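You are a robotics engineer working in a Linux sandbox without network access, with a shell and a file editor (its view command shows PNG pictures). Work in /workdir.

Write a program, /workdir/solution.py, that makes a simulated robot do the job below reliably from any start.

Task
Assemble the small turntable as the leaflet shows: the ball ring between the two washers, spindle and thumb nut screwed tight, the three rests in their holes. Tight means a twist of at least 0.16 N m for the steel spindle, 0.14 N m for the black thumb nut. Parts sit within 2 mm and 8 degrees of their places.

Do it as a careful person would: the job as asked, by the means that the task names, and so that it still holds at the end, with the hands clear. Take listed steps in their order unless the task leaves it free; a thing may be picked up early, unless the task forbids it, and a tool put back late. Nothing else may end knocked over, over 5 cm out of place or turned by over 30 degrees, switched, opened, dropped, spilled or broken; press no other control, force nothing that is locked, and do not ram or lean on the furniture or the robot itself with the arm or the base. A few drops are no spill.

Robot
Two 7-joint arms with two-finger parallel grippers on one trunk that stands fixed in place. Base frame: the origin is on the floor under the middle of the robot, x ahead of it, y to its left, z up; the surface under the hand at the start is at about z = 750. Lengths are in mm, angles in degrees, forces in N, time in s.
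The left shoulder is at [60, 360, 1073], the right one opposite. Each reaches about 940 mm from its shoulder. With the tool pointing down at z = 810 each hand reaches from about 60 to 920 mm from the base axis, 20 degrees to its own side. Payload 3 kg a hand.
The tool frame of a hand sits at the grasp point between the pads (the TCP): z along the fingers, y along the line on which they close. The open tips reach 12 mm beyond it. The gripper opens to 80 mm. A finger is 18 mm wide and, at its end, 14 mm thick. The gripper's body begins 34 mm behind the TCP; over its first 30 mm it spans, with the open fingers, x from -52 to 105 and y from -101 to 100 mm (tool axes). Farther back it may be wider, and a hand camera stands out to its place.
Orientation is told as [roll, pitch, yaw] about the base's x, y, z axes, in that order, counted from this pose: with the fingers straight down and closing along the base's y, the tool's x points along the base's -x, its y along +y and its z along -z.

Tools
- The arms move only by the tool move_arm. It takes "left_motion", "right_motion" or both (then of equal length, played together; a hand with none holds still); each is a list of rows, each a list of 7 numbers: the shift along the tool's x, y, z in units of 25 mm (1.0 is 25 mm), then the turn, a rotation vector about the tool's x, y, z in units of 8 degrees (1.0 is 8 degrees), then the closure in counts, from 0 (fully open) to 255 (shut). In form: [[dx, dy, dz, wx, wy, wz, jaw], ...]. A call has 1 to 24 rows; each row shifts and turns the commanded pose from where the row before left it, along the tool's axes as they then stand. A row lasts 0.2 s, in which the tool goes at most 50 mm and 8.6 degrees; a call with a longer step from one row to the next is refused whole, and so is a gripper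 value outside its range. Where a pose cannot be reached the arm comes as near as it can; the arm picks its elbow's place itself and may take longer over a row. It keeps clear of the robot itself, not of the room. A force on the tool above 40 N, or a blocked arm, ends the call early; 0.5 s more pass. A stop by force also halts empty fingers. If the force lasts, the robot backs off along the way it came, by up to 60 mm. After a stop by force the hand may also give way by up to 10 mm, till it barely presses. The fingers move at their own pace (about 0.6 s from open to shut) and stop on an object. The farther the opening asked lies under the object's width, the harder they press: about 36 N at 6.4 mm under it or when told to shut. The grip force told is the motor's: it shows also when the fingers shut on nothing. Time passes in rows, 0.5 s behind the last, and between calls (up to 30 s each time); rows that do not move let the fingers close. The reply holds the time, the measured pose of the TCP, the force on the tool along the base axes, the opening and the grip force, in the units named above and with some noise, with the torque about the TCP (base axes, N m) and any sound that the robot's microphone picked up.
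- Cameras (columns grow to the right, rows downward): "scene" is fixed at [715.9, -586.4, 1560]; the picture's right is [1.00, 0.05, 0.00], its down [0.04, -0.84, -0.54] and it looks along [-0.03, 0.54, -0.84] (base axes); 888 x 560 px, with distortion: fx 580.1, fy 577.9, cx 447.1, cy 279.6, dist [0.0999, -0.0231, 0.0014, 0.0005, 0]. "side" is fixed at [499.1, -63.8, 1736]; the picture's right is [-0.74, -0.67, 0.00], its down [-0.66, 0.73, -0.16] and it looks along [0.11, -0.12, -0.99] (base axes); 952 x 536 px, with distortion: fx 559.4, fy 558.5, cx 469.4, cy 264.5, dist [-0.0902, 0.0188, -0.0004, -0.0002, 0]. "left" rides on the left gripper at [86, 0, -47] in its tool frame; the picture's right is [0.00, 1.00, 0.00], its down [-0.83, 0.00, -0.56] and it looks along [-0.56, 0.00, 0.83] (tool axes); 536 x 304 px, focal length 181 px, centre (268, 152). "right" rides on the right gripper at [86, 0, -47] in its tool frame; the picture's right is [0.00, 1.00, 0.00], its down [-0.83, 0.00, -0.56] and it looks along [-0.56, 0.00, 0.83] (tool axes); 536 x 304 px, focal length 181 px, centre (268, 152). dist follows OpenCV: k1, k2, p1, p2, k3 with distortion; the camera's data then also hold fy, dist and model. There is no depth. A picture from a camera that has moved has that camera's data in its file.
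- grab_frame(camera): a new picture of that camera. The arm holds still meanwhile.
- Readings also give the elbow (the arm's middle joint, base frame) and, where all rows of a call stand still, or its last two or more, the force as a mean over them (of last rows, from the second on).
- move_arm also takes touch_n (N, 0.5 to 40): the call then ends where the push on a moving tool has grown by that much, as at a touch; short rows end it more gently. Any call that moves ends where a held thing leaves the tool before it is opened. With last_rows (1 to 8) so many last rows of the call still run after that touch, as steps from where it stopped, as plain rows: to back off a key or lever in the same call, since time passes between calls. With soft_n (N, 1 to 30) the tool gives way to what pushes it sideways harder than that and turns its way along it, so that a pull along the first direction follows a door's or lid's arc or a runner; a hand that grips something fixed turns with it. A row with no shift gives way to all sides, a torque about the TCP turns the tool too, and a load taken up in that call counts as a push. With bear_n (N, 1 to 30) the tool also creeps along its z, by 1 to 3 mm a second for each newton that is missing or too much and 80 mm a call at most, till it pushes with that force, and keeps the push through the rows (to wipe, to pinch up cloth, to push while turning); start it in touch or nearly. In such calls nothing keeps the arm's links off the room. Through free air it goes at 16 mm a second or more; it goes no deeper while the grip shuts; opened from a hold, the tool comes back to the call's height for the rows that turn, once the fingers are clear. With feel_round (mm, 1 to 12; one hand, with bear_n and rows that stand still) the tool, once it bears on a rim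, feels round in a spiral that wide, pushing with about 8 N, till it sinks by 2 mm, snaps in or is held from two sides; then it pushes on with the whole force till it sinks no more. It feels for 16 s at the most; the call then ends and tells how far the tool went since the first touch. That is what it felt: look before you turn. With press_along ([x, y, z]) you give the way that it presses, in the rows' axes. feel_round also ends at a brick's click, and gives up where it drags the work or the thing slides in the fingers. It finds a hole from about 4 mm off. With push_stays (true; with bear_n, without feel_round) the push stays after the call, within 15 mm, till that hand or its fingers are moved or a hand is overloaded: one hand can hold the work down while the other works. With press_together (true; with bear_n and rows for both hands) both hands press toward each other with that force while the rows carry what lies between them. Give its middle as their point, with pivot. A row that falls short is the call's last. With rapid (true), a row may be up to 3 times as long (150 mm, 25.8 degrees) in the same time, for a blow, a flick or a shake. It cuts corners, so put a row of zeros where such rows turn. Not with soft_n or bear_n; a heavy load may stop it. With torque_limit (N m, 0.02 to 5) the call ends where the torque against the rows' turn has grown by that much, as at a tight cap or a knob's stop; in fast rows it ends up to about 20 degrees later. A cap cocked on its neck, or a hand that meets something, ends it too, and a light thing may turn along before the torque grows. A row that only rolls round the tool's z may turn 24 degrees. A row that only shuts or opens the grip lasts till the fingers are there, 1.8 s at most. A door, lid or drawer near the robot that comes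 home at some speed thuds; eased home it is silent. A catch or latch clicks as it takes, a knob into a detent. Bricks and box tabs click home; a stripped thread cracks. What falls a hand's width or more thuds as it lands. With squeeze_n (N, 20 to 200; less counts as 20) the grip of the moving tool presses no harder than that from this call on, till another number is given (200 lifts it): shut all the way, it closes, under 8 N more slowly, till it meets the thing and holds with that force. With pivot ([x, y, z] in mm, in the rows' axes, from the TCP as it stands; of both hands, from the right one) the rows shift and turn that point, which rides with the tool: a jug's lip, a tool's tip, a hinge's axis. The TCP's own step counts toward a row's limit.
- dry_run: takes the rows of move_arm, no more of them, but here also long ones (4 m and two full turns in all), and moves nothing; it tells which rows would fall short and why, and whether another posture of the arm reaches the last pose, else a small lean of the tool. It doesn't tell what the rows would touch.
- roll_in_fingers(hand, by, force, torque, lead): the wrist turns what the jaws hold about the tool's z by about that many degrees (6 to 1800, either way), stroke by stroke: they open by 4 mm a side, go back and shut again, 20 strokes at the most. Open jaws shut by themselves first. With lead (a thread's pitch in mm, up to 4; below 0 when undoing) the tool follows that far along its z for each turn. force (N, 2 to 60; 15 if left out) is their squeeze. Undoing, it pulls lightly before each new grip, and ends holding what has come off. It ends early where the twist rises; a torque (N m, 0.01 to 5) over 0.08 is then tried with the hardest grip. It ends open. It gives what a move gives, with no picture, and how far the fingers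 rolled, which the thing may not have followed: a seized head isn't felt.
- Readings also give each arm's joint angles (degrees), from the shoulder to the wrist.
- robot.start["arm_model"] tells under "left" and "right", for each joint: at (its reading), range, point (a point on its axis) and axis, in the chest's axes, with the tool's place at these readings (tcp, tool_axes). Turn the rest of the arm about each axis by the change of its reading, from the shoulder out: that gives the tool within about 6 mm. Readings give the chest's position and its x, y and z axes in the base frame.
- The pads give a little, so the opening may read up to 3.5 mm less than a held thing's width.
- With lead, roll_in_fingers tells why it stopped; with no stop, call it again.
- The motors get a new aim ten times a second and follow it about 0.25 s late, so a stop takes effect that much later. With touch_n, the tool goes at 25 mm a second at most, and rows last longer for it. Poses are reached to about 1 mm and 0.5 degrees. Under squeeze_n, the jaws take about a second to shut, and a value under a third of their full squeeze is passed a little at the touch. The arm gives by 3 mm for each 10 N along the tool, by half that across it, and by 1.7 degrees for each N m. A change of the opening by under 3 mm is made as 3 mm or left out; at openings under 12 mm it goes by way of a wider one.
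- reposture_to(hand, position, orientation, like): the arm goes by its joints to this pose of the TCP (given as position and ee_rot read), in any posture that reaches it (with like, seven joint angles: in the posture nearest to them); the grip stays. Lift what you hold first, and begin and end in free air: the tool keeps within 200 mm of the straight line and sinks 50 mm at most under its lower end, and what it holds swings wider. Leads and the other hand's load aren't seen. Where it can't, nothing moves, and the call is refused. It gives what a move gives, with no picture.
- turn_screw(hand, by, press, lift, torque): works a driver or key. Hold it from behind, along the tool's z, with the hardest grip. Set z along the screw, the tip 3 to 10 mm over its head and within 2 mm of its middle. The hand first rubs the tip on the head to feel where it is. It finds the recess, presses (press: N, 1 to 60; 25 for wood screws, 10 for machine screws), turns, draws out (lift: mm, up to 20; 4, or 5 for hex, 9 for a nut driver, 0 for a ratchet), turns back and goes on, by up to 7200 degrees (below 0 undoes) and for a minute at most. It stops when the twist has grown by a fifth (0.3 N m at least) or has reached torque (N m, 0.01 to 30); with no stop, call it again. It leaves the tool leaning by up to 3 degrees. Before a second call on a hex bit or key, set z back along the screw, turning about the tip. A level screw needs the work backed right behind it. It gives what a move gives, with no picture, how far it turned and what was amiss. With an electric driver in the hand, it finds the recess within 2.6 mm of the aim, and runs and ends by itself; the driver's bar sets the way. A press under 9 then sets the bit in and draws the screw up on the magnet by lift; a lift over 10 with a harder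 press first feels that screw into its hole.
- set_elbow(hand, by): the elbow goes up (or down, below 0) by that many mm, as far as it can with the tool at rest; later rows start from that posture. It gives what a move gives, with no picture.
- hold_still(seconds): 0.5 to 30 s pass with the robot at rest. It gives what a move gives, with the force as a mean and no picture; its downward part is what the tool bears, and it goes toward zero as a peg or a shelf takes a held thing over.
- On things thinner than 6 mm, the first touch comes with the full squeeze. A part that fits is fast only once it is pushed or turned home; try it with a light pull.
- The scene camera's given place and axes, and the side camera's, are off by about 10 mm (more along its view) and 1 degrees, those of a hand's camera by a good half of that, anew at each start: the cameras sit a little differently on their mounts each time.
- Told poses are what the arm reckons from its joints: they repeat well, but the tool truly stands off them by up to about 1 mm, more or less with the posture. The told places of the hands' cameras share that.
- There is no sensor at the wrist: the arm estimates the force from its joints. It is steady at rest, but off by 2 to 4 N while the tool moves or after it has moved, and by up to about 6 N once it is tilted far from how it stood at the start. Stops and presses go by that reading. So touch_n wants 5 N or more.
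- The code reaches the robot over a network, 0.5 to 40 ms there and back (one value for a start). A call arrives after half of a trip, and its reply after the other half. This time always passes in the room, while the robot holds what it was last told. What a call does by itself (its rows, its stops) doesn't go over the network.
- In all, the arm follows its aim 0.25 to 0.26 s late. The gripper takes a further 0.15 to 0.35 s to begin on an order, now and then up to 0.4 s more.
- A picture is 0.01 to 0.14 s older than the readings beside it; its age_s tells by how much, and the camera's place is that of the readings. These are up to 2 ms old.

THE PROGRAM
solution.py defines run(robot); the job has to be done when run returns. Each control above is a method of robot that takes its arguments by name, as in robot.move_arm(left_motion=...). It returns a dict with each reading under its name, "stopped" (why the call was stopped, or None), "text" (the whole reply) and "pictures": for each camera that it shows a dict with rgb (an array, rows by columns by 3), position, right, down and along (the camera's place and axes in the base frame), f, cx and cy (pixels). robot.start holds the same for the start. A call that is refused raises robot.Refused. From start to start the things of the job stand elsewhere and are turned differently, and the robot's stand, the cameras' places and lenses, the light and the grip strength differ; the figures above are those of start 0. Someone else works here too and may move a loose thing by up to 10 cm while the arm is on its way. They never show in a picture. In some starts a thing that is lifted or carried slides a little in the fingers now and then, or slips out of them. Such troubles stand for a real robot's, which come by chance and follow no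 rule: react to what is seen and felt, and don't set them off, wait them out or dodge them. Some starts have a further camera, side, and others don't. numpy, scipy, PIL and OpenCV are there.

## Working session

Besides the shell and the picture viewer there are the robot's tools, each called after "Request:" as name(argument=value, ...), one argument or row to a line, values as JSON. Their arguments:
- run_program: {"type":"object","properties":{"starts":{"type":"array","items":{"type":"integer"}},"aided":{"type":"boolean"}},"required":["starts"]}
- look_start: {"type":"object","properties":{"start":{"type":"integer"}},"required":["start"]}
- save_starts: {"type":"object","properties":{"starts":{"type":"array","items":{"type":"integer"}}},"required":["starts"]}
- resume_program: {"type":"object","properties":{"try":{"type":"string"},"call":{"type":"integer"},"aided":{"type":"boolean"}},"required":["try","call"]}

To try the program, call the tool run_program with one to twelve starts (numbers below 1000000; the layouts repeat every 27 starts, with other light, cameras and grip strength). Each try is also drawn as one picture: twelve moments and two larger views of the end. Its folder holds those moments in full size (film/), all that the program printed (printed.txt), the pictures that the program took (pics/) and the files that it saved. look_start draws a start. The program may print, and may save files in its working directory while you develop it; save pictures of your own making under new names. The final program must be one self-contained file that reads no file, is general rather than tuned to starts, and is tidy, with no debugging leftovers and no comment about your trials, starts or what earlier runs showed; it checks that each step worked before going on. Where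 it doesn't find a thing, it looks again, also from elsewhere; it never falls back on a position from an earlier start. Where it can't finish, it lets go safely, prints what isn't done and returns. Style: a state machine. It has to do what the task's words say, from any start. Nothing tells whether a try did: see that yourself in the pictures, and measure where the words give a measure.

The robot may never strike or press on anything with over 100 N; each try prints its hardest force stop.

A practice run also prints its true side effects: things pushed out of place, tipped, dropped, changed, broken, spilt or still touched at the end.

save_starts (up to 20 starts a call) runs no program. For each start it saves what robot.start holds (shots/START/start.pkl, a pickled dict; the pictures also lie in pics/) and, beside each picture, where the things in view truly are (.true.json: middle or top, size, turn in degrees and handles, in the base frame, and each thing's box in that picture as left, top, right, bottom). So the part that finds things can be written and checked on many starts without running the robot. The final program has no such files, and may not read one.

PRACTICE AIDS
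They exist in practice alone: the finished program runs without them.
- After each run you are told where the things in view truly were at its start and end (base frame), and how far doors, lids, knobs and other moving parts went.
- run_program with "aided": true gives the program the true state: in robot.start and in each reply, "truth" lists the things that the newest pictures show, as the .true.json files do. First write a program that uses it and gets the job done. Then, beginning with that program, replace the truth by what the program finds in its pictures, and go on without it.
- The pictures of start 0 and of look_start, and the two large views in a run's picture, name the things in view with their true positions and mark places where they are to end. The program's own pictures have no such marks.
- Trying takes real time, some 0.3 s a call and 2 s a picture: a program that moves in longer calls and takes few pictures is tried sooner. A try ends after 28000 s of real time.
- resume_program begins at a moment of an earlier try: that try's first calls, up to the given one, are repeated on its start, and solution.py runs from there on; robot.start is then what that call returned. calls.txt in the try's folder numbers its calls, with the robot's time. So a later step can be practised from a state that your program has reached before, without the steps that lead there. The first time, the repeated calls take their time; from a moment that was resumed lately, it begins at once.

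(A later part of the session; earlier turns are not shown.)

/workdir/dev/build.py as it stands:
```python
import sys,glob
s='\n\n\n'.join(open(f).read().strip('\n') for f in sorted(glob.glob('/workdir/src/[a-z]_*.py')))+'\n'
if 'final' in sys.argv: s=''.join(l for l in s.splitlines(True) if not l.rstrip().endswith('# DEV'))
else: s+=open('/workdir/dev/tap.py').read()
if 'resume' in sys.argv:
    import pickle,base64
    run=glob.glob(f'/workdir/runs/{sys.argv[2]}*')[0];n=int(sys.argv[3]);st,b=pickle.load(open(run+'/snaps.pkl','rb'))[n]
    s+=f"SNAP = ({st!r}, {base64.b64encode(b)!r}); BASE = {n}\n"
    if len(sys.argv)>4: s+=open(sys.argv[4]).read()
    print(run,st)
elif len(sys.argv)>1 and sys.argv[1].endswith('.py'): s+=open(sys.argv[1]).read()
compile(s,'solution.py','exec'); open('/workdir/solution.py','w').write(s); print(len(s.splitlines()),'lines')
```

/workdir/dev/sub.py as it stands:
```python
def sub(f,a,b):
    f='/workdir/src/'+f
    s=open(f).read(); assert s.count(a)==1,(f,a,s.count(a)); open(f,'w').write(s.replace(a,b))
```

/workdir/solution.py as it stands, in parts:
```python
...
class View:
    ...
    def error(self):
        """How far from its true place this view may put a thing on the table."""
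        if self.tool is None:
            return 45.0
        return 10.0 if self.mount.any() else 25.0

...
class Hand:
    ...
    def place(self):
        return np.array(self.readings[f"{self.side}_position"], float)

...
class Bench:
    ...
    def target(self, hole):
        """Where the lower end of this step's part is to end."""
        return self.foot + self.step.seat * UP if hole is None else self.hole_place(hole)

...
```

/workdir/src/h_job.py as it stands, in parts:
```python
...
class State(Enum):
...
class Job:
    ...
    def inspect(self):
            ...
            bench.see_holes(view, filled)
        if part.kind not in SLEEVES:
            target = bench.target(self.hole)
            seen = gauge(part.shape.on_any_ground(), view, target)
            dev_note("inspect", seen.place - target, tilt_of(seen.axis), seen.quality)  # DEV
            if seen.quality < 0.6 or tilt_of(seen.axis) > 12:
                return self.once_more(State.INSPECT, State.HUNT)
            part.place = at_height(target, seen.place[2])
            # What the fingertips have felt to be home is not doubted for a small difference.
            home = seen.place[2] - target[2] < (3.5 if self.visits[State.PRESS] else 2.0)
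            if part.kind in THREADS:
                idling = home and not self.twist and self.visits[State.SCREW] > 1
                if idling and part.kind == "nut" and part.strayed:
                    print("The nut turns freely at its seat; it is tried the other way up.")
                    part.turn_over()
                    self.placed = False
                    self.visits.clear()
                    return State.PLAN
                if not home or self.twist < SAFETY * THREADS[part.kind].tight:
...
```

```bash
cd /workdir; python - <<'E'
exec(open('dev/sub.py').read())
sub('h_job.py','''            # What the fingertips have felt to be home is not doubted for a small difference.
            home = seen.place[2] - target[2] < (3.5 if self.visits[State.PRESS] else 2.0)
''','''            # A part that has been pressed or tightened once more is allowed the camera's error.
            confirmed = self.visits[State.PRESS] or self.visits[State.SCREW] > 1
            home = seen.place[2] - target[2] < (3.5 if confirmed else 2.0)
''')
E
python dev/build.py final; awk 'length>100' solution.py; grep -n "dev_\|DEV" solution.py; diff old/final_c.py solution.py; cp solution.py old/final_d.py; grep -h -B1 MOVED runs/*/notes.txt | grep MOVED | awk '{print $2}' | sort | uniq -c; grep -l MOVED runs/*/notes.txt | cut -d/ -f2 | paste -sd' '
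```

```text
2004 lines
1872,1873c1872,1874
<             # What the fingertips have felt to be home is not doubted for a small difference.
<             home = seen.place[2] - target[2] < (3.5 if self.visits[State.PRESS] else 2.0)
---
>             # A part that has been pressed or tightened once more is allowed the camera's error.
>             confirmed = self.visits[State.PRESS] or self.visits[State.SCREW] > 1
>             home = seen.place[2] - target[2] < (3.5 if confirmed else 2.0)
     10 foot
      5 head
      2 leaflet
      5 nut
022_start7 022_start9 029_start4 042_start2004 042_start2006 043_start2005 049_start3002 049_start3007 054_start3007 055_start3006 058_start3017 061_start3012 062_start3021 062_start3022 062_start3025 062_start3026
```

Request:
run_program(
  starts=[6012,6013,6014,6015,6016,6017,6018,6019,6020,6021,6022,6023],
  aided=false,
)

```text
start 6012: the program ran to its end; ended at 845 s after 345 calls; force stops 0; side effects: none; picture: runs/066_start6012/film.png
truly, at the start (base frame, mm): iron turntable foot middle [653.0, 40.0, 767.0], turned 100.0 degrees; steel washer middle [660.0, -179.0, 776.0], turned -52.0 degrees; brass ball ring middle [767.0, -95.0, 777.0], turned -52.0 degrees; steel washer middle [714.0, -137.0, 776.0], turned -52.0 degrees; turntable head middle [534.0, 193.0, 761.0], turned 122.0 degrees; red pot rest middle [767.0, -189.0, 777.0], turned -52.0 degrees; red pot rest middle [731.0, -218.0, 777.0], turned -52.0 degrees; red pot rest middle [695.0, -246.0, 777.0], turned -52.0 degrees; steel spindle middle [821.0, -148.0, 791.0], turned 128.0 degrees; black thumb nut middle [452.0, 64.0, 755.0], turned -81.0 degrees; parts holder middle [737.0, -167.0, 763.0], turned -52.0 degrees
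truly, at the end (base frame, mm): iron turntable foot middle [652.0, 40.0, 767.0], turned 99.0 degrees; steel washer middle [652.0, 40.0, 808.0], turned -22.0 degrees; brass ball ring middle [653.0, 40.0, 803.0], turned -37.0 degrees; steel washer middle [653.0, 40.0, 798.0], turned -37.0 degrees; turntable head middle [652.0, 40.0, 821.0], turned 100.0 degrees; red pot rest middle [670.0, 87.0, 830.0], turned -22.0 degrees; red pot rest middle [685.0, 2.0, 830.0], turned -71.0 degrees; red pot rest middle [603.0, 31.0, 830.0], turned -37.0 degrees; steel spindle middle [652.0, 40.0, 809.0], turned -121.0 degrees; black thumb nut middle [652.0, 40.0, 840.0], turned -79.0 degrees
The spindle is tight: the twist rose to 0.28 N m.
The nut is tight: the twist rose to 0.26 N m.
The turntable is assembled.

start 6013: the program ran to its end; ended at 882 s after 410 calls; force stops 0; side effects: none; picture: runs/066_start6013/film.png
truly, at the start (base frame, mm): iron turntable foot middle [688.0, 123.0, 767.0], turned 115.0 degrees; steel washer middle [692.0, -138.0, 776.0], turned -25.0 degrees; brass ball ring middle [750.0, -15.0, 777.0], turned -25.0 degrees; steel washer middle [721.0, -76.0, 776.0], turned -25.0 degrees; turntable head middle [465.0, 163.0, 761.0], turned 145.0 degrees; red pot rest middle [792.0, -99.0, 777.0], turned -25.0 degrees; red pot rest middle [773.0, -140.0, 777.0], turned -25.0 degrees; red pot rest middle [753.0, -182.0, 777.0], turned -25.0 degrees; steel spindle middle [822.0, -37.0, 791.0], turned 155.0 degrees; black thumb nut middle [648.0, -10.0, 755.0], turned -110.0 degrees; small turntable leaflet middle [852.0, 310.0, 883.0], turned -51.0 degrees; parts holder middle [756.0, -92.0, 763.0], turned -25.0 degrees
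truly, at the end (base frame, mm): iron turntable foot middle [687.0, 123.0, 767.0], turned 113.0 degrees; steel washer middle [687.0, 123.0, 808.0], turned -12.0 degrees; brass ball ring middle [687.0, 123.0, 803.0], turned -12.0 degrees; steel washer middle [687.0, 123.0, 798.0], turned 18.0 degrees; turntable head middle [686.0, 123.0, 821.0], turned 157.0 degrees; red pot rest middle [736.0, 129.0, 830.0], turned 65.0 degrees; red pot rest middle [657.0, 164.0, 830.0], turned -55.0 degrees; red pot rest middle [666.0, 77.0, 830.0], turned -9.0 degrees; steel spindle middle [687.0, 123.0, 809.0], turned -80.0 degrees; black thumb nut middle [687.0, 123.0, 840.0], turned 175.0 degrees
The spindle is tight: the twist rose to 0.28 N m.
The nut is tight: the twist rose to 0.26 N m.
The turntable is assembled.

start 6014: the program ran to its end; ended at 787 s after 287 calls; force stops 0; side effects: none; picture: runs/066_start6014/film.png
truly, at the start (base frame, mm): iron turntable foot middle [493.0, -408.0, 767.0], turned -172.0 degrees; steel washer middle [358.0, -592.0, 776.0], turned -107.0 degrees; brass ball ring middle [489.0, -631.0, 777.0], turned -107.0 degrees; steel washer middle [423.0, -611.0, 776.0], turned -107.0 degrees; turntable head middle [396.0, -215.0, 761.0], turned 137.0 degrees; red pot rest middle [412.0, -685.0, 777.0], turned -107.0 degrees; red pot rest middle [368.0, -672.0, 777.0], turned -107.0 degrees; red pot rest middle [324.0, -658.0, 777.0], turned -107.0 degrees; steel spindle middle [477.0, -705.0, 791.0], turned 73.0 degrees; black thumb nut middle [334.0, -436.0, 755.0], turned -177.0 degrees; parts holder middle [412.0, -648.0, 763.0], turned -107.0 degrees; small turntable leaflet middle [727.0, -524.0,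 883.0], turned -88.0 degrees
truly, at the end (base frame, mm): iron turntable foot middle [492.0, -408.0, 767.0], turned -174.0 degrees; steel washer middle [493.0, -408.0, 808.0], turned -66.0 degrees; brass ball ring middle [492.0, -408.0, 803.0], turned -80.0 degrees; steel washer middle [492.0, -408.0, 798.0], turned -80.0 degrees; turntable head middle [493.0, -408.0, 821.0], turned 103.0 degrees; red pot rest middle [507.0, -360.0, 830.0], turned -17.0 degrees; red pot rest middle [527.0, -444.0, 830.0], turned -77.0 degrees; red pot rest middle [444.0, -419.0, 830.0], turned -77.0 degrees; steel spindle middle [492.0, -408.0, 809.0], turned -131.0 degrees; black thumb nut middle [492.0, -408.0, 840.0], turned 149.0 degrees; parts holder middle [413.0, -648.0, 763.0], turned -107.0 degrees
The spindle is tight: the twist rose to 0.28 N m.
The nut is tight: the twist rose to 0.26 N m.
The turntable is assembled.

start 6015: the program ran to its end; ended at 828 s after 283 calls; force stops 0; side effects: none; picture: runs/066_start6015/film.png
truly, at the start (base frame, mm): iron turntable foot middle [607.0, -43.0, 767.0], turned 13.0 degrees; steel washer middle [681.0, -288.0, 776.0], turned -36.0 degrees; brass ball ring middle [761.0, -178.0, 777.0], turned -36.0 degrees; steel washer middle [721.0, -233.0, 776.0], turned -36.0 degrees; turntable head middle [404.0, 11.0, 761.0], turned -138.0 degrees; red pot rest middle [787.0, -268.0, 777.0], turned -36.0 degrees; red pot rest middle [760.0, -305.0, 777.0], turned -36.0 degrees; red pot rest middle [733.0, -342.0, 777.0], turned -36.0 degrees; steel spindle middle [827.0, -213.0, 791.0], turned 144.0 degrees; black thumb nut middle [551.0, -230.0, 755.0], turned 30.0 degrees; small turntable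 leaflet middle [758.0, 150.0, 883.0], turned -50.0 degrees; parts holder middle [752.0, -255.0, 763.0], turned -36.0 degrees
truly, at the end (base frame, mm): iron turntable foot middle [606.0, -43.0, 767.0], turned 11.0 degrees; steel washer middle [606.0, -43.0, 808.0], turned -6.0 degrees; brass ball ring middle [606.0, -43.0, 803.0], turned -21.0 degrees; steel washer middle [606.0, -43.0, 798.0], turned -21.0 degrees; turntable head middle [606.0, -44.0, 821.0], turned -154.0 degrees; red pot rest middle [634.0, -3.0, 830.0], turned -22.0 degrees; red pot rest middle [628.0, -89.0, 830.0], turned -81.0 degrees; red pot rest middle [556.0, -41.0, 830.0], turned -5.0 degrees; steel spindle middle [606.0, -43.0, 809.0], turned -98.0 degrees; black thumb nut middle [606.0, -43.0, 840.0], turned 45.0 degrees; door middle [475.0, 899.0, 999.0], turned to 0.0 degrees (shut 0.0, open 100.0)
truly, parts that move: door turns from 0 (shut) to 100 (open) degrees: 0 at the start, 0 to 0 on the way, 0 at the end
The spindle has slipped out of the fingers.
The spindle is tight: the twist rose to 0.28 N m.
The nut is tight: the twist rose to 0.26 N m.
The turntable is assembled.

start 6016: the program ran to its end; ended at 860 s after 350 calls; force stops 0; side effects: none; picture: runs/066_start6016/film.png
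truly, at the start (base frame, mm): iron turntable foot middle [682.0, 112.0, 767.0], turned 167.0 degrees; steel washer middle [646.0, -113.0, 776.0], turned -50.0 degrees; brass ball ring middle [751.0, -26.0, 777.0], turned -50.0 degrees; steel washer middle [699.0, -69.0, 776.0], turned -50.0 degrees; turntable head middle [450.0, 160.0, 761.0], turned -20.0 degrees; red pot rest middle [754.0, -120.0, 777.0], turned -50.0 degrees; red pot rest middle [718.0, -149.0, 777.0], turned -50.0 degrees; red pot rest middle [683.0, -179.0, 777.0], turned -50.0 degrees; steel spindle middle [806.0, -76.0, 791.0], turned 130.0 degrees; black thumb nut middle [624.0, -15.0, 755.0], turned -144.0 degrees; parts holder middle [723.0, -99.0, 763.0], turned -50.0 degrees; small turntable leaflet middle [800.0, 337.0, 883.0], turned -50.0 degrees
truly, at the end (base frame, mm): iron turntable foot middle [680.0, 113.0, 767.0], turned 166.0 degrees; steel washer middle [680.0, 113.0, 798.0], turned -51.0 degrees; brass ball ring middle [680.0, 113.0, 803.0], turned -36.0 degrees; steel washer middle [680.0, 113.0, 808.0], turned -36.0 degrees; turntable head middle [680.0, 112.0, 821.0], turned -5.0 degrees; red pot rest middle [721.0, 84.0, 830.0], turned -5.0 degrees; red pot rest middle [684.0, 162.0, 830.0], turned -20.0 degrees; red pot rest middle [635.0, 91.0, 830.0], turned -20.0 degrees; steel spindle middle [680.0, 113.0, 809.0], turned -119.0 degrees; black thumb nut middle [680.0, 113.0, 840.0], turned 140.0 degrees
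The spindle is tight: the twist rose to 0.28 N m.
The nut is tight: the twist rose to 0.26 N m.
The turntable is assembled.

start 6017: the program ran to its end; ended at 809 s after 337 calls; force stops 0; side effects: none; picture: runs/066_start6017/film.png
truly, at the start (base frame, mm): iron turntable foot middle [631.0, 97.0, 767.0], turned 3.0 degrees; steel washer middle [700.0, -152.0, 776.0], turned -24.0 degrees; brass ball ring middle [754.0, -28.0, 777.0], turned -24.0 degrees; steel washer middle [727.0, -90.0, 776.0], turned -24.0 degrees; turntable head middle [502.0, 267.0, 761.0], turned 168.0 degrees; red pot rest middle [799.0, -110.0, 777.0], turned -24.0 degrees; red pot rest middle [781.0, -153.0, 777.0], turned -24.0 degrees; red pot rest middle [762.0, -195.0, 777.0], turned -24.0 degrees; steel spindle middle [826.0, -48.0, 791.0], turned 156.0 degrees; black thumb nut middle [410.0, 69.0, 755.0], turned -151.0 degrees; parts holder middle [762.0, -105.0, 763.0], turned -24.0 degrees; small turntable leaflet middle [840.0, 264.0, 883.0], turned -50.0 degrees
truly, at the end (base frame, mm): iron turntable foot middle [631.0, 97.0, 767.0], turned 3.0 degrees; steel washer middle [631.0, 97.0, 798.0], turned -38.0 degrees; brass ball ring middle [631.0, 97.0, 803.0], turned -43.0 degrees; steel washer middle [631.0, 97.0, 808.0], turned -39.0 degrees; turntable head middle [631.0, 97.0, 821.0], turned 149.0 degrees; red pot rest middle [605.0, 54.0, 830.0], turned -8.0 degrees; red pot rest middle [681.0, 96.0, 830.0], turned -24.0 degrees; red pot rest middle [607.0, 141.0, 830.0], turned 52.0 degrees; steel spindle middle [631.0, 97.0, 809.0], turned -77.0 degrees; black thumb nut middle [631.0, 97.0, 840.0], turned -153.0 degrees
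The spindle is tight: the twist rose to 0.28 N m.
The nut is tight: the twist rose to 0.26 N m.
The turntable is assembled.

start 6018: the program ran to its end; ended at 846 s after 300 calls; force stops 0; side effects: none; picture: runs/066_start6018/film.png
truly, at the start (base frame, mm): iron turntable foot middle [648.0, -40.0, 767.0], turned -104.0 degrees; steel washer middle [699.0, -220.0, 776.0], turned -42.0 degrees; brass ball ring middle [790.0, -119.0, 777.0], turned -42.0 degrees; steel washer middle [745.0, -170.0, 776.0], turned -42.0 degrees; turntable head middle [507.0, 111.0, 761.0], turned 92.0 degrees; red pot rest middle [806.0, -212.0, 777.0], turned -42.0 degrees; red pot rest middle [775.0, -246.0, 777.0], turned -42.0 degrees; red pot rest middle [744.0, -280.0, 777.0], turned -42.0 degrees; steel spindle middle [852.0, -162.0, 791.0], turned 138.0 degrees; black thumb nut middle [548.0, -120.0, 755.0], turned -139.0 degrees; small turntable leaflet middle [855.0, 158.0, 883.0], turned -39.0 degrees; parts holder middle [773.0, -195.0, 763.0], turned -42.0 degrees
truly, at the end (base frame, mm): iron turntable foot middle [646.0, -40.0, 767.0], turned -106.0 degrees; steel washer middle [646.0, -40.0, 808.0], turned -28.0 degrees; brass ball ring middle [646.0, -40.0, 803.0], turned -23.0 degrees; steel washer middle [646.0, -40.0, 798.0], turned -20.0 degrees; turntable head middle [647.0, -41.0, 821.0], turned 61.0 degrees; red pot rest middle [689.0, -14.0, 830.0], turned -27.0 degrees; red pot rest middle [648.0, -91.0, 830.0], turned 4.0 degrees; red pot rest middle [603.0, -17.0, 830.0], turned -57.0 degrees; steel spindle middle [646.0, -40.0, 809.0], turned -97.0 degrees; black thumb nut middle [646.0, -40.0, 840.0],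 turned -168.0 degrees; door middle [511.0, 935.0, 999.0], turned to 0.0 degrees (shut 0.0, open 100.0)
truly, parts that move: door turns from 0 (shut) to 100 (open) degrees: 0 at the start, 0 to 0 on the way, 0 at the end
The spindle is tight: the twist rose to 0.28 N m.
The nut is tight: the twist rose to 0.26 N m.
The turntable is assembled.

start 6019: the program ran to its end; ended at 775 s after 296 calls; force stops 0; side effects: none; picture: runs/066_start6019/film.png
truly, at the start (base frame, mm): iron turntable foot middle [589.0, -78.0, 767.0], turned 75.0 degrees; steel washer middle [621.0, -268.0, 776.0], turned -54.0 degrees; brass ball ring middle [731.0, -188.0, 777.0], turned -54.0 degrees; steel washer middle [676.0, -228.0, 776.0], turned -54.0 degrees; turntable head middle [461.0, 91.0, 761.0], turned -113.0 degrees; red pot rest middle [728.0, -282.0, 777.0], turned -54.0 degrees; red pot rest middle [691.0, -309.0, 777.0], turned -54.0 degrees; red pot rest middle [653.0, -336.0, 777.0], turned -54.0 degrees; steel spindle middle [783.0, -242.0, 791.0], turned 126.0 degrees; black thumb nut middle [484.0, -190.0, 755.0], turned 106.0 degrees; small turntable leaflet middle [880.0, 27.0, 883.0], turned -59.0 degrees; parts holder middle [699.0, -259.0, 763.0], turned -54.0 degrees
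truly, at the end (base frame, mm): iron turntable foot middle [589.0, -78.0, 767.0], turned 74.0 degrees; steel washer middle [589.0, -78.0, 808.0], turned -25.0 degrees; brass ball ring middle [589.0, -78.0, 803.0], turned -41.0 degrees; steel washer middle [588.0, -78.0, 798.0], turned -41.0 degrees; turntable head middle [589.0, -78.0, 821.0], turned -130.0 degrees; red pot rest middle [627.0, -111.0, 830.0], turned -68.0 degrees; red pot rest middle [541.0, -96.0, 830.0], turned -24.0 degrees; red pot rest middle [598.0, -30.0, 830.0], turned -9.0 degrees; steel spindle middle [589.0, -78.0, 809.0], turned -108.0 degrees; black thumb nut middle [589.0, -78.0, 840.0], turned 103.0 degrees; door middle [475.0, 899.0, 999.0], turned to 0.0 degrees (shut 0.0, open 100.0)
truly, parts that move: door turns from 0 (shut) to 100 (open) degrees: 0 at the start, 0 to 0 on the way, 0 at the end
The spindle is tight: the twist rose to 0.28 N m.
The nut is tight: the twist rose to 0.26 N m.
The turntable is assembled.

start 6020: the program ran to its end; ended at 783 s after 284 calls; force stops 0; side effects: none; picture: runs/066_start6020/film.png
truly, at the start (base frame, mm): iron turntable foot middle [633.0, -86.0, 767.0], turned -52.0 degrees; steel washer middle [687.0, -235.0, 776.0], turned -70.0 degrees; brass ball ring middle [815.0, -189.0, 777.0], turned -70.0 degrees; steel washer middle [751.0, -212.0, 776.0], turned -70.0 degrees; turntable head middle [528.0, 110.0, 761.0], turned -116.0 degrees; red pot rest middle [786.0, -279.0, 777.0], turned -70.0 degrees; red pot rest middle [742.0, -294.0, 777.0], turned -70.0 degrees; red pot rest middle [699.0, -310.0, 777.0], turned -70.0 degrees; steel spindle middle [850.0, -256.0, 791.0], turned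 110.0 degrees; black thumb nut middle [454.0, -100.0, 755.0], turned -47.0 degrees; small turntable leaflet middle [793.0, 168.0, 883.0], turned -49.0 degrees; parts holder middle [764.0, -248.0, 763.0], turned -70.0 degrees
truly, at the end (base frame, mm): iron turntable foot middle [631.0, -85.0, 767.0], turned -54.0 degrees; steel washer middle [631.0, -85.0, 808.0], turned -71.0 degrees; brass ball ring middle [631.0, -85.0, 803.0], turned -55.0 degrees; steel washer middle [631.0, -85.0, 798.0], turned -40.0 degrees; turntable head middle [631.0, -85.0, 821.0], turned -132.0 degrees; red pot rest middle [641.0, -36.0, 830.0], turned -39.0 degrees; red pot rest middle [583.0, -101.0, 830.0], turned -55.0 degrees; red pot rest middle [668.0, -118.0, 830.0], turned -84.0 degrees; steel spindle middle [631.0, -85.0, 809.0], turned -124.0 degrees; black thumb nut middle [631.0, -85.0, 840.0], turned -62.0 degrees; door middle [511.0, 935.0, 999.0], turned to 0.0 degrees (shut 0.0, open 100.0)
truly, parts that move: door turns from 0 (shut) to 100 (open) degrees: 0 at the start, 0 to 0 on the way, 0 at the end
The spindle is tight: the twist rose to 0.28 N m.
The nut is tight: the twist rose to 0.26 N m.
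The turntable is assembled.

start 6021: the program ran to its end; ended at 770 s after 279 calls; force stops 0; side effects: none; picture: runs/066_start6021/film.png
truly, at the start (base frame, mm): iron turntable foot middle [649.0, -69.0, 767.0], turned -65.0 degrees; steel washer middle [711.0, -266.0, 776.0], turned -32.0 degrees; brass ball ring middle [784.0, -151.0, 777.0], turned -32.0 degrees; steel washer middle [748.0, -209.0, 776.0], turned -32.0 degrees; turntable head middle [499.0, 68.0, 761.0], turned -60.0 degrees; red pot rest middle [816.0, -240.0, 777.0], turned -32.0 degrees; red pot rest middle [791.0, -279.0, 777.0], turned -32.0 degrees; red pot rest middle [766.0, -318.0, 777.0], turned -32.0 degrees; steel spindle middle [852.0, -183.0, 791.0], turned 148.0 degrees; black thumb nut middle [475.0, -189.0, 755.0], turned -68.0 degrees; small turntable leaflet middle [850.0, 74.0, 883.0], turned -39.0 degrees; parts holder middle [780.0, -229.0, 763.0], turned -32.0 degrees
truly, at the end (base frame, mm): iron turntable foot middle [648.0, -69.0, 767.0], turned -67.0 degrees; steel washer middle [648.0, -69.0, 808.0], turned -17.0 degrees; brass ball ring middle [648.0, -69.0, 803.0], turned -17.0 degrees; steel washer middle [648.0, -70.0, 798.0], turned -17.0 degrees; turntable head middle [648.0, -70.0, 821.0], turned -76.0 degrees; red pot rest middle [696.0, -58.0, 830.0], turned -18.0 degrees; red pot rest middle [613.0, -34.0, 830.0], turned -62.0 degrees; red pot rest middle [634.0, -118.0, 830.0], turned 12.0 degrees; steel spindle middle [648.0, -69.0, 809.0], turned -102.0 degrees; black thumb nut middle [648.0, -69.0, 840.0], turned -67.0 degrees; door middle [475.0, 899.0, 999.0], turned to 0.0 degrees (shut 0.0, open 100.0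); door lever middle [679.0, 695.0, 1021.0], turned to -0.0 degrees (shut 0.0, open 40.0)
truly, parts that move: door turns from 0 (shut) to 100 (open) degrees: 0 at the start, 0 to 0 on the way, 0 at the end; door lever turns from 0 (shut) to 40 (open) degrees: -0 at the start, -0 to -0 on the way, -0 at the end
The spindle is tight: the twist rose to 0.28 N m.
The nut is tight: the twist rose to 0.26 N m.
The turntable is assembled.

start 6022: the program ran to its end; ended at 770 s after 259 calls; force stops 0; side effects: none; picture: runs/066_start6022/film.png
truly, at the start (base frame, mm): iron turntable foot middle [655.0, -88.0, 767.0], turned -42.0 degrees; steel washer middle [649.0, -271.0, 776.0], turned -49.0 degrees; brass ball ring middle [751.0, -181.0, 777.0], turned -49.0 degrees; steel washer middle [700.0, -226.0, 776.0], turned -49.0 degrees; turntable head middle [497.0, 9.0, 761.0], turned 136.0 degrees; red pot rest middle [756.0, -275.0, 777.0], turned -49.0 degrees; red pot rest middle [722.0, -305.0, 777.0], turned -49.0 degrees; red pot rest middle [687.0, -336.0, 777.0], turned -49.0 degrees; steel spindle middle [807.0, -230.0, 791.0], turned 131.0 degrees; black thumb nut middle [451.0, -173.0, 755.0], turned 111.0 degrees; small turntable leaflet middle [738.0, 155.0, 883.0], turned -49.0 degrees; parts holder middle [725.0, -254.0, 763.0], turned -49.0 degrees
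truly, at the end (base frame, mm): iron turntable foot middle [654.0, -89.0, 767.0], turned -44.0 degrees; steel washer middle [654.0, -89.0, 808.0], turned -18.0 degrees; brass ball ring middle [654.0, -89.0, 803.0], turned -34.0 degrees; steel washer middle [654.0, -89.0, 798.0], turned -34.0 degrees; turntable head middle [654.0, -89.0, 821.0], turned 120.0 degrees; red pot rest middle [654.0, -39.0, 830.0], turned -4.0 degrees; red pot rest middle [611.0, -114.0, 830.0], turned -19.0 degrees; red pot rest middle [697.0, -113.0, 830.0], turned -50.0 degrees; steel spindle middle [654.0, -89.0, 809.0], turned -104.0 degrees; black thumb nut middle [654.0, -89.0, 840.0], turned 96.0 degrees; door middle [475.0, 899.0, 999.0], turned to 0.0 degrees (shut 0.0, open 100.0)
truly, parts that move: door turns from 0 (shut) to 100 (open) degrees: 0 at the start, 0 to 0 on the way, 0 at the end
The spindle is tight: the twist rose to 0.28 N m.
The nut is tight: the twist rose to 0.26 N m.
The turntable is assembled.

start 6023: the program ran to its end; ended at 871 s after 409 calls; force stops 0; side effects: none; picture: runs/066_start6023/film.png
truly, at the start (base frame, mm): iron turntable foot middle [629.0, 142.0, 767.0], turned -44.0 degrees; steel washer middle [715.0, -89.0, 776.0], turned -20.0 degrees; brass ball ring middle [762.0, 39.0, 777.0], turned -20.0 degrees; steel washer middle [738.0, -25.0, 776.0], turned -20.0 degrees; turntable head middle [525.0, 294.0, 761.0], turned -123.0 degrees; red pot rest middle [811.0, -41.0, 777.0], turned -20.0 degrees; red pot rest middle [795.0, -85.0, 777.0], turned -20.0 degrees; red pot rest middle [779.0, -128.0, 777.0], turned -20.0 degrees; steel spindle middle [835.0, 22.0, 791.0], turned 160.0 degrees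; black thumb nut middle [540.0, 60.0, 755.0], turned -3.0 degrees; parts holder middle [774.0, -38.0, 763.0], turned -20.0 degrees
truly, at the end (base frame, mm): iron turntable foot middle [628.0, 142.0, 767.0], turned -46.0 degrees; steel washer middle [628.0, 142.0, 808.0], turned -26.0 degrees; brass ball ring middle [628.0, 142.0, 803.0], turned -7.0 degrees; steel washer middle [628.0, 142.0, 798.0], turned 22.0 degrees; turntable head middle [628.0, 142.0, 821.0], turned -124.0 degrees; red pot rest middle [582.0, 120.0, 830.0], turned 25.0 degrees; red pot rest middle [631.0, 192.0, 830.0], turned 26.0 degrees; red pot rest middle [669.0, 114.0, 830.0], turned -35.0 degrees; steel spindle middle [628.0, 142.0, 809.0], turned -88.0 degrees; black thumb nut middle [628.0, 142.0, 840.0], turned -64.0 degrees
The spindle is tight: the twist rose to 0.28 N m.
The nut is tight: the twist rose to 0.26 N m.
The turntable is assembled.
```

Request:
run_program(
  starts=[6024,6025,6026,6027,6028,6029,6030,6031,6032,6033,6034,6035],
  aided=false,
)

```text
start 6024: the program ran to its end; ended at 759 s after 322 calls; force stops 0; side effects: none; picture: runs/067_start6024/film.png
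truly, at the start (base frame, mm): iron turntable foot middle [535.0, 29.0, 767.0], turned -20.0 degrees; steel washer middle [659.0, -72.0, 776.0], turned -80.0 degrees; brass ball ring middle [793.0, -48.0, 777.0], turned -80.0 degrees; steel washer middle [726.0, -60.0, 776.0], turned -80.0 degrees; turntable head middle [586.0, 228.0, 761.0], turned -42.0 degrees; red pot rest middle [749.0, -131.0, 777.0], turned -80.0 degrees; red pot rest middle [703.0, -139.0, 777.0], turned -80.0 degrees; red pot rest middle [658.0, -147.0, 777.0], turned -80.0 degrees; steel spindle middle [816.0, -119.0, 791.0], turned 100.0 degrees; black thumb nut middle [408.0, 69.0, 755.0], turned 58.0 degrees; small turntable leaflet middle [846.0, 301.0, 883.0], turned -46.0 degrees; parts holder middle [732.0, -97.0, 763.0], turned -80.0 degrees
truly, at the end (base frame, mm): iron turntable foot middle [533.0, 29.0, 767.0], turned -22.0 degrees; steel washer middle [533.0, 29.0, 798.0], turned -65.0 degrees; brass ball ring middle [533.0, 29.0, 803.0], turned -95.0 degrees; steel washer middle [533.0, 29.0, 808.0], turned -80.0 degrees; turntable head middle [533.0, 29.0, 821.0], turned -33.0 degrees; red pot rest middle [560.0, 70.0, 830.0], turned -53.0 degrees; red pot rest middle [556.0, -15.0, 830.0], turned -7.0 degrees; red pot rest middle [484.0, 31.0, 830.0], turned -66.0 degrees; steel spindle middle [533.0, 29.0, 809.0], turned -135.0 degrees; black thumb nut middle [533.0, 29.0, 840.0], turned 124.0 degrees
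The spindle is tight: the twist rose to 0.28 N m.
The nut is tight: the twist rose to 0.26 N m.
The turntable is assembled.

start 6025: the program ran to its end; ended at 771 s after 288 calls; force stops 0; side effects: none; picture: runs/067_start6025/film.png
truly, at the start (base frame, mm): iron turntable foot middle [720.0, -81.0, 767.0], turned -49.0 degrees; steel washer middle [756.0, -281.0, 776.0], turned -38.0 degrees; brass ball ring middle [840.0, -174.0, 777.0], turned -38.0 degrees; steel washer middle [798.0, -227.0, 776.0], turned -38.0 degrees; turntable head middle [576.0, 94.0, 761.0], turned 130.0 degrees; red pot rest middle [862.0, -265.0, 777.0], turned -38.0 degrees; red pot rest middle [834.0, -301.0, 777.0], turned -38.0 degrees; red pot rest middle [806.0, -338.0, 777.0], turned -38.0 degrees; steel spindle middle [904.0, -212.0, 791.0], turned 142.0 degrees; black thumb nut middle [520.0, -55.0, 755.0], turned -36.0 degrees; small turntable leaflet middle [952.0, 55.0, 883.0], turned -41.0 degrees; parts holder middle [828.0, -251.0, 763.0], turned -38.0 degrees
truly, at the end (base frame, mm): iron turntable foot middle [720.0, -82.0, 767.0], turned -50.0 degrees; steel washer middle [720.0, -82.0, 808.0], turned -24.0 degrees; brass ball ring middle [720.0, -82.0, 803.0], turned -40.0 degrees; steel washer middle [720.0, -82.0, 798.0], turned -38.0 degrees; turntable head middle [720.0, -82.0, 821.0], turned 98.0 degrees; red pot rest middle [671.0, -89.0, 830.0], turned -27.0 degrees; red pot rest middle [751.0, -121.0, 830.0], turned -51.0 degrees; red pot rest middle [739.0, -36.0, 830.0], turned -8.0 degrees; steel spindle middle [720.0, -82.0, 809.0], turned 148.0 degrees; black thumb nut middle [720.0, -82.0, 840.0], turned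 -62.0 degrees; door middle [546.0, 899.0, 999.0], turned to 0.0 degrees (shut 0.0, open 100.0)
truly, parts that move: door turns from 0 (shut) to 100 (open) degrees: 0 at the start, 0 to 0 on the way, 0 at the end
The spindle is tight: the twist rose to 0.28 N m.
The nut is tight: the twist rose to 0.26 N m.
The turntable is assembled.

start 6026: the program ran to its end; ended at 767 s after 333 calls; force stops 0; side effects: none; picture: runs/067_start6026/film.png
truly, at the start (base frame, mm): iron turntable foot middle [567.0, -22.0, 767.0], turned 138.0 degrees; steel washer middle [681.0, -111.0, 776.0], turned -61.0 degrees; brass ball ring middle [801.0, -46.0, 777.0], turned -61.0 degrees; steel washer middle [741.0, -78.0, 776.0], turned -61.0 degrees; turntable head middle [515.0, 215.0, 761.0], turned 117.0 degrees; red pot rest middle [785.0, -138.0, 777.0], turned -61.0 degrees; red pot rest middle [745.0, -160.0, 777.0], turned -61.0 degrees; red pot rest middle [705.0, -183.0, 777.0], turned -61.0 degrees; steel spindle middle [845.0, -106.0, 791.0], turned 119.0 degrees; black thumb nut middle [407.0, 91.0, 755.0], turned 115.0 degrees; parts holder middle [759.0, -112.0, 763.0], turned -61.0 degrees; small turntable leaflet middle [803.0, 306.0, 883.0], turned -37.0 degrees
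truly, at the end (base frame, mm): iron turntable foot middle [566.0, -23.0, 767.0], turned 137.0 degrees; steel washer middle [566.0, -23.0, 808.0], turned -78.0 degrees; brass ball ring middle [566.0, -23.0, 803.0], turned -76.0 degrees; steel washer middle [566.0, -23.0, 798.0], turned -47.0 degrees; turntable head middle [567.0, -22.0, 821.0], turned 104.0 degrees; red pot rest middle [518.0, -35.0, 830.0], turned -47.0 degrees; red pot rest middle [601.0, -59.0, 830.0], turned -91.0 degrees; red pot rest middle [581.0, 26.0, 830.0], turned -32.0 degrees; steel spindle middle [566.0, -23.0, 809.0], turned -115.0 degrees; black thumb nut middle [566.0, -23.0, 840.0], turned 98.0 degrees
The spindle is tight: the twist rose to 0.28 N m.
The nut is tight: the twist rose to 0.26 N m.
The turntable is assembled.

start 6027: the program ran to its end; ended at 789 s after 365 calls; force stops 0; side effects: none; picture: runs/067_start6027/film.png
truly, at the start (base frame, mm): iron turntable foot middle [567.0, -35.0, 767.0], turned -48.0 degrees; steel washer middle [724.0, -140.0, 776.0], turned -21.0 degrees; brass ball ring middle [772.0, -12.0, 777.0], turned -21.0 degrees; steel washer middle [748.0, -76.0, 776.0], turned -21.0 degrees; turntable head middle [534.0, 232.0, 761.0], turned 180.0 degrees; red pot rest middle [821.0, -93.0, 777.0], turned -21.0 degrees; red pot rest middle [805.0, -136.0, 777.0], turned -21.0 degrees; red pot rest middle [788.0, -179.0, 777.0], turned -21.0 degrees; steel spindle middle [845.0, -29.0, 791.0], turned 159.0 degrees; black thumb nut middle [455.0, 25.0, 755.0], turned 132.0 degrees; small turntable leaflet middle [904.0, 229.0, 883.0], turned -36.0 degrees; parts holder middle [784.0, -89.0, 763.0], turned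 -21.0 degrees
truly, at the end (base frame, mm): iron turntable foot middle [566.0, -36.0, 767.0], turned -48.0 degrees; steel washer middle [566.0, -36.0, 798.0], turned -7.0 degrees; brass ball ring middle [566.0, -36.0, 803.0], turned -22.0 degrees; steel washer middle [566.0, -36.0, 808.0], turned -18.0 degrees; turntable head middle [566.0, -36.0, 821.0], turned 164.0 degrees; red pot rest middle [553.0, -84.0, 830.0], turned 9.0 degrees; red pot rest middle [531.0, 0.0, 830.0], turned -66.0 degrees; red pot rest middle [614.0, -23.0, 830.0], turned -6.0 degrees; steel spindle middle [566.0, -36.0, 809.0], turned -88.0 degrees; black thumb nut middle [566.0, -36.0, 840.0], turned -169.0 degrees
The spindle is tight: the twist rose to 0.28 N m.
The nut is tight: the twist rose to 0.26 N m.
The turntable is assembled.

start 6028: the program ran to its end; ended at 840 s after 318 calls; force stops 0; side effects: none; picture: runs/067_start6028/film.png
truly, at the start (base frame, mm): iron turntable foot middle [701.0, -11.0, 767.0], turned 32.0 degrees; steel washer middle [752.0, -240.0, 776.0], turned -23.0 degrees; brass ball ring middle [806.0, -115.0, 777.0], turned -23.0 degrees; steel washer middle [779.0, -178.0, 776.0], turned -23.0 degrees; turntable head middle [561.0, -129.0, 761.0], turned -52.0 degrees; red pot rest middle [851.0, -197.0, 777.0], turned -23.0 degrees; red pot rest middle [833.0, -240.0, 777.0], turned -23.0 degrees; red pot rest middle [815.0, -282.0, 777.0], turned -23.0 degrees; steel spindle middle [878.0, -135.0, 791.0], turned 157.0 degrees; black thumb nut middle [460.0, -28.0, 755.0], turned -55.0 degrees; small turntable leaflet middle [788.0, 193.0, 883.0], turned -49.0 degrees; parts holder middle [814.0, -192.0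, 763.0], turned -23.0 degrees
truly, at the end (base frame, mm): iron turntable foot middle [700.0, -11.0, 767.0], turned 30.0 degrees; steel washer middle [700.0, -11.0, 798.0], turned -8.0 degrees; brass ball ring middle [700.0, -12.0, 803.0], turned -16.0 degrees; steel washer middle [701.0, -11.0, 808.0], turned -9.0 degrees; turntable head middle [700.0, -12.0, 821.0], turned -45.0 degrees; red pot rest middle [651.0, 1.0, 830.0], turned -22.0 degrees; red pot rest middle [713.0, -60.0, 830.0], turned 38.0 degrees; red pot rest middle [736.0, 24.0, 830.0], turned -6.0 degrees; steel spindle middle [700.0, -11.0, 809.0], turned -93.0 degrees; black thumb nut middle [700.0, -11.0, 840.0], turned -71.0 degrees; door middle [511.0, 935.0, 999.0], turned to 0.0 degrees (shut 0.0, open 100.0)
truly, parts that move: door turns from 0 (shut) to 100 (open) degrees: 0 at the start, 0 to 0 on the way, 0 at the end
The spindle is tight: the twist rose to 0.28 N m.
The head has slipped out of the fingers.
The nut is tight: the twist rose to 0.26 N m.
The turntable is assembled.

start 6029: the program ran to its end; ended at 819 s after 336 calls; force stops 0; side effects: none; picture: runs/067_start6029/film.png
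truly, at the start (base frame, mm): iron turntable foot middle [687.0, 108.0, 767.0], turned 60.0 degrees; steel washer middle [687.0, -72.0, 776.0], turned -44.0 degrees; brass ball ring middle [782.0, 25.0, 777.0], turned -44.0 degrees; steel washer middle [734.0, -23.0, 776.0], turned -44.0 degrees; turntable head middle [517.0, 221.0, 761.0], turned -34.0 degrees; red pot rest middle [794.0, -68.0, 777.0], turned -44.0 degrees; red pot rest middle [762.0, -101.0, 777.0], turned -44.0 degrees; red pot rest middle [730.0, -134.0, 777.0], turned -44.0 degrees; steel spindle middle [842.0, -20.0, 791.0], turned 136.0 degrees; black thumb nut middle [498.0, 4.0, 755.0], turned 165.0 degrees; parts holder middle [762.0, -50.0, 763.0], turned -44.0 degrees; small turntable leaflet middle [862.0, 213.0, 883.0], turned -43.0 degrees
truly, at the end (base frame, mm): iron turntable foot middle [684.0, 109.0, 767.0], turned 59.0 degrees; steel washer middle [684.0, 110.0, 798.0], turned -30.0 degrees; brass ball ring middle [684.0, 110.0, 803.0], turned -76.0 degrees; steel washer middle [684.0, 110.0, 808.0], turned -46.0 degrees; turntable head middle [684.0, 109.0, 821.0], turned -34.0 degrees; red pot rest middle [712.0, 151.0, 830.0], turned -29.0 degrees; red pot rest middle [635.0, 113.0, 830.0], turned -30.0 degrees; red pot rest middle [707.0, 64.0, 830.0], turned 30.0 degrees; steel spindle middle [684.0, 109.0, 809.0], turned 157.0 degrees; black thumb nut middle [684.0, 109.0, 840.0], turned -166.0 degrees
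The spindle is tight: the twist rose to 0.28 N m.
The nut is tight: the twist rose to 0.26 N m.
The turntable is assembled.

start 6030: the program ran to its end; ended at 1293 s after 590 calls; force stops 0; side effects: none; picture: runs/067_start6030/film.png
truly, at the start (base frame, mm): iron turntable foot middle [677.0, 127.0, 767.0], turned -144.0 degrees; steel washer middle [666.0, -106.0, 776.0], turned -47.0 degrees; brass ball ring middle [765.0, -13.0, 777.0], turned -47.0 degrees; steel washer middle [716.0, -60.0, 776.0], turned -47.0 degrees; turntable head middle [482.0, 202.0, 761.0], turned -138.0 degrees; red pot rest middle [773.0, -107.0, 777.0], turned -47.0 degrees; red pot rest middle [740.0, -138.0, 777.0], turned -47.0 degrees; red pot rest middle [706.0, -170.0, 777.0], turned -47.0 degrees; steel spindle middle [823.0, -61.0, 791.0], turned 133.0 degrees; black thumb nut middle [586.0, -30.0, 755.0], turned -82.0 degrees; small turntable leaflet middle [818.0, 321.0, 883.0], turned -56.0 degrees; parts holder middle [742.0, -87.0, 763.0], turned -47.0 degrees
truly, at the end (base frame, mm): iron turntable foot middle [671.0, 127.0, 767.0], turned -147.0 degrees; steel washer middle [672.0, 127.0, 798.0], turned -47.0 degrees; brass ball ring middle [671.0, 126.0, 803.0], turned -1.0 degrees; steel washer middle [671.0, 127.0, 808.0], turned -32.0 degrees; turntable head middle [671.0, 127.0, 821.0], turned -138.0 degrees; red pot rest middle [686.0, 174.0, 830.0], turned -17.0 degrees; red pot rest middle [705.0, 90.0, 830.0], turned -77.0 degrees; red pot rest middle [623.0, 116.0, 830.0], turned 15.0 degrees; steel spindle middle [671.0, 127.0, 809.0], turned -103.0 degrees; black thumb nut middle [671.0, 127.0, 840.0], turned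 -30.0 degrees
The spindle is tight: the twist rose to 0.28 N m.
The ring has slipped out of the fingers.
The nut is tight: the twist rose to 0.26 N m.
The rest has slipped out of the fingers.
The rest has slipped out of the fingers.
The turntable is assembled.

start 6031: the program ran to its end; ended at 762 s after 319 calls; force stops 0; side effects: none; picture: runs/067_start6031/film.png
truly, at the start (base frame, mm): iron turntable foot middle [642.0, 36.0, 767.0], turned -44.0 degrees; steel washer middle [644.0, -202.0, 776.0], turned -35.0 degrees; brass ball ring middle [722.0, -91.0, 777.0], turned -35.0 degrees; steel washer middle [683.0, -146.0, 776.0], turned -35.0 degrees; turntable head middle [434.0, 124.0, 761.0], turned -52.0 degrees; red pot rest middle [749.0, -181.0, 777.0], turned -35.0 degrees; red pot rest middle [723.0, -218.0, 777.0], turned -35.0 degrees; red pot rest middle [696.0, -256.0, 777.0], turned -35.0 degrees; steel spindle middle [789.0, -125.0, 791.0], turned 145.0 degrees; black thumb nut middle [571.0, -111.0, 755.0], turned -28.0 degrees; parts holder middle [714.0, -168.0, 763.0], turned -35.0 degrees; small turntable leaflet middle [912.0, 154.0, 883.0], turned -30.0 degrees
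truly, at the end (base frame, mm): iron turntable foot middle [640.0, 37.0, 767.0], turned -46.0 degrees; steel washer middle [640.0, 37.0, 798.0], turned -20.0 degrees; brass ball ring middle [640.0, 37.0, 803.0], turned -20.0 degrees; steel washer middle [640.0, 37.0, 808.0], turned -20.0 degrees; turntable head middle [640.0, 37.0, 821.0], turned -66.0 degrees; red pot rest middle [686.0, 58.0, 830.0], turned -21.0 degrees; red pot rest middle [600.0, 67.0, 830.0], turned -50.0 degrees; red pot rest middle [635.0, -13.0, 830.0], turned -5.0 degrees; steel spindle middle [640.0, 37.0, 809.0], turned -90.0 degrees; black thumb nut middle [640.0, 37.0, 840.0], turned -13.0 degrees
The spindle is tight: the twist rose to 0.28 N m.
The nut is tight: the twist rose to 0.26 N m.
The turntable is assembled.

start 6032: the program ran to its end; ended at 773 s after 332 calls; force stops 0; side effects: none; picture: runs/067_start6032/film.png
truly, at the start (base frame, mm): iron turntable foot middle [588.0, 113.0, 767.0], turned 127.0 degrees; steel washer middle [665.0, -146.0, 776.0], turned -13.0 degrees; brass ball ring middle [695.0, -14.0, 777.0], turned -13.0 degrees; steel washer middle [680.0, -80.0, 776.0], turned -13.0 degrees; turntable head middle [500.0, 293.0, 761.0], turned 119.0 degrees; red pot rest middle [754.0, -87.0, 777.0], turned -13.0 degrees; red pot rest middle [744.0, -131.0, 777.0], turned -13.0 degrees; red pot rest middle [734.0, -176.0, 777.0], turned -13.0 degrees; steel spindle middle [769.0, -20.0, 791.0], turned 167.0 degrees; black thumb nut middle [466.0, 38.0, 755.0], turned -24.0 degrees; small turntable leaflet middle [876.0, 151.0, 883.0], turned -48.0 degrees; parts holder middle [717.0, -88.0, 763.0], turned -13.0 degrees
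truly, at the end (base frame, mm): iron turntable foot middle [588.0, 113.0, 767.0], turned 126.0 degrees; steel washer middle [588.0, 113.0, 808.0], turned 20.0 degrees; brass ball ring middle [588.0, 113.0, 803.0], turned 6.0 degrees; steel washer middle [587.0, 113.0, 798.0], turned -5.0 degrees; turntable head middle [588.0, 113.0, 821.0], turned 131.0 degrees; red pot rest middle [578.0, 163.0, 830.0], turned 18.0 degrees; red pot rest middle [635.0, 97.0, 830.0], turned -27.0 degrees; red pot rest middle [550.0, 80.0, 830.0], turned 17.0 degrees; steel spindle middle [588.0, 113.0, 809.0], turned -67.0 degrees; black thumb nut middle [588.0, 113.0, 840.0], turned -14.0 degrees
The spindle is tight: the twist rose to 0.28 N m.
The nut is tight: the twist rose to 0.26 N m.
The turntable is assembled.

start 6033: the program ran to its end; ended at 774 s after 326 calls; force stops 0; side effects: none; picture: runs/067_start6033/film.png
truly, at the start (base frame, mm): iron turntable foot middle [692.0, 64.0, 767.0], turned -135.0 degrees; steel washer middle [668.0, -167.0, 776.0], turned -48.0 degrees; brass ball ring middle [768.0, -76.0, 777.0], turned -48.0 degrees; steel washer middle [718.0, -121.0, 776.0], turned -48.0 degrees; turntable head middle [420.0, 102.0, 761.0], turned -15.0 degrees; red pot rest middle [775.0, -169.0, 777.0], turned -48.0 degrees; red pot rest middle [741.0, -200.0, 777.0], turned -48.0 degrees; red pot rest middle [707.0, -231.0, 777.0], turned -48.0 degrees; steel spindle middle [825.0, -124.0, 791.0], turned 132.0 degrees; black thumb nut middle [533.0, -57.0, 755.0], turned 1.0 degrees; small turntable leaflet middle [799.0, 286.0, 883.0], turned -45.0 degrees; parts holder middle [743.0, -149.0, 763.0], turned -48.0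 degrees
truly, at the end (base frame, mm): iron turntable foot middle [691.0, 64.0, 767.0], turned -136.0 degrees; steel washer middle [691.0, 64.0, 808.0], turned -33.0 degrees; brass ball ring middle [691.0, 64.0, 803.0], turned -33.0 degrees; steel washer middle [691.0, 64.0, 798.0], turned -33.0 degrees; turntable head middle [691.0, 64.0, 821.0], turned -29.0 degrees; red pot rest middle [717.0, 21.0, 830.0], turned 27.0 degrees; red pot rest middle [640.0, 63.0, 830.0], turned -32.0 degrees; red pot rest middle [715.0, 108.0, 830.0], turned -31.0 degrees; steel spindle middle [691.0, 64.0, 809.0], turned -116.0 degrees; black thumb nut middle [691.0, 64.0, 840.0], turned 18.0 degrees
The spindle is tight: the twist rose to 0.28 N m.
The nut is tight: the twist rose to 0.26 N m.
The turntable is assembled.

start 6034: the program ran to its end; ended at 758 s after 320 calls; force stops 0; side effects: none; picture: runs/067_start6034/film.png
truly, at the start (base frame, mm): iron turntable foot middle [654.0, 28.0, 767.0], turned -64.0 degrees; steel washer middle [684.0, -204.0, 776.0], turned -26.0 degrees; brass ball ring middle [745.0, -82.0, 777.0], turned -26.0 degrees; steel washer middle [715.0, -143.0, 776.0], turned -26.0 degrees; turntable head middle [508.0, 159.0, 761.0], turned 29.0 degrees; red pot rest middle [785.0, -167.0, 777.0], turned -26.0 degrees; red pot rest middle [765.0, -208.0, 777.0], turned -26.0 degrees; red pot rest middle [744.0, -249.0, 777.0], turned -26.0 degrees; steel spindle middle [816.0, -106.0, 791.0], turned 154.0 degrees; black thumb nut middle [577.0, -110.0, 755.0], turned -163.0 degrees; parts holder middle [749.0, -160.0, 763.0], turned -26.0 degrees
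truly, at the end (base frame, mm): iron turntable foot middle [653.0, 27.0, 767.0], turned -66.0 degrees; steel washer middle [654.0, 27.0, 798.0], turned -15.0 degrees; brass ball ring middle [654.0, 27.0, 803.0], turned -27.0 degrees; steel washer middle [653.0, 27.0, 808.0], turned -12.0 degrees; turntable head middle [653.0, 27.0, 821.0], turned 13.0 degrees; red pot rest middle [701.0, 13.0, 830.0], turned -26.0 degrees; red pot rest middle [642.0, 75.0, 830.0], turned 34.0 degrees; red pot rest middle [617.0, -7.0, 830.0], turned -11.0 degrees; steel spindle middle [653.0, 27.0, 809.0], turned -96.0 degrees; black thumb nut middle [653.0, 27.0, 840.0], turned -164.0 degrees
The spindle is tight: the twist rose to 0.28 N m.
The nut is tight: the twist rose to 0.26 N m.
The turntable is assembled.

start 6035: the program ran to its end; ended at 734 s after 263 calls; force stops 0; side effects: none; picture: runs/067_start6035/film.png
truly, at the start (base frame, mm): iron turntable foot middle [583.0, -137.0, 767.0], turned 125.0 degrees; steel washer middle [695.0, -301.0, 776.0], turned -30.0 degrees; brass ball ring middle [764.0, -183.0, 777.0], turned -30.0 degrees; steel washer middle [730.0, -242.0, 776.0], turned -30.0 degrees; turntable head middle [508.0, 51.0, 761.0], turned -57.0 degrees; red pot rest middle [799.0, -271.0, 777.0], turned -30.0 degrees; red pot rest middle [776.0, -311.0, 777.0], turned -30.0 degrees; red pot rest middle [752.0, -350.0, 777.0], turned -30.0 degrees; steel spindle middle [833.0, -212.0, 791.0], turned 150.0 degrees; black thumb nut middle [414.0, -76.0, 755.0], turned -84.0 degrees; small turntable leaflet middle [822.0, 129.0, 883.0], turned -31.0 degrees; parts holder middle [763.0, -261.0, 763.0], turned -30.0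 degrees
truly, at the end (base frame, mm): iron turntable foot middle [583.0, -137.0, 767.0], turned 124.0 degrees; steel washer middle [583.0, -137.0, 808.0], turned -19.0 degrees; brass ball ring middle [583.0, -137.0, 803.0], turned -34.0 degrees; steel washer middle [583.0, -137.0, 798.0], turned -34.0 degrees; turntable head middle [583.0, -137.0, 821.0], turned -92.0 degrees; red pot rest middle [633.0, -139.0, 830.0], turned -29.0 degrees; red pot rest middle [560.0, -93.0, 830.0], turned 30.0 degrees; red pot rest middle [556.0, -179.0, 830.0], turned 0.0 degrees; steel spindle middle [583.0, -137.0, 809.0], turned -84.0 degrees; black thumb nut middle [583.0, -137.0, 840.0], turned -88.0 degrees; door middle [475.0, 899.0, 999.0], turned to 0.0 degrees (shut 0.0, open 100.0)
truly, parts that move: door turns from 0 (shut) to 100 (open) degrees: 0 at the start, 0 to 0 on the way, 0 at the end
The spindle is tight: the twist rose to 0.28 N m.
The nut is tight: the twist rose to 0.26 N m.
The turntable is assembled.
```

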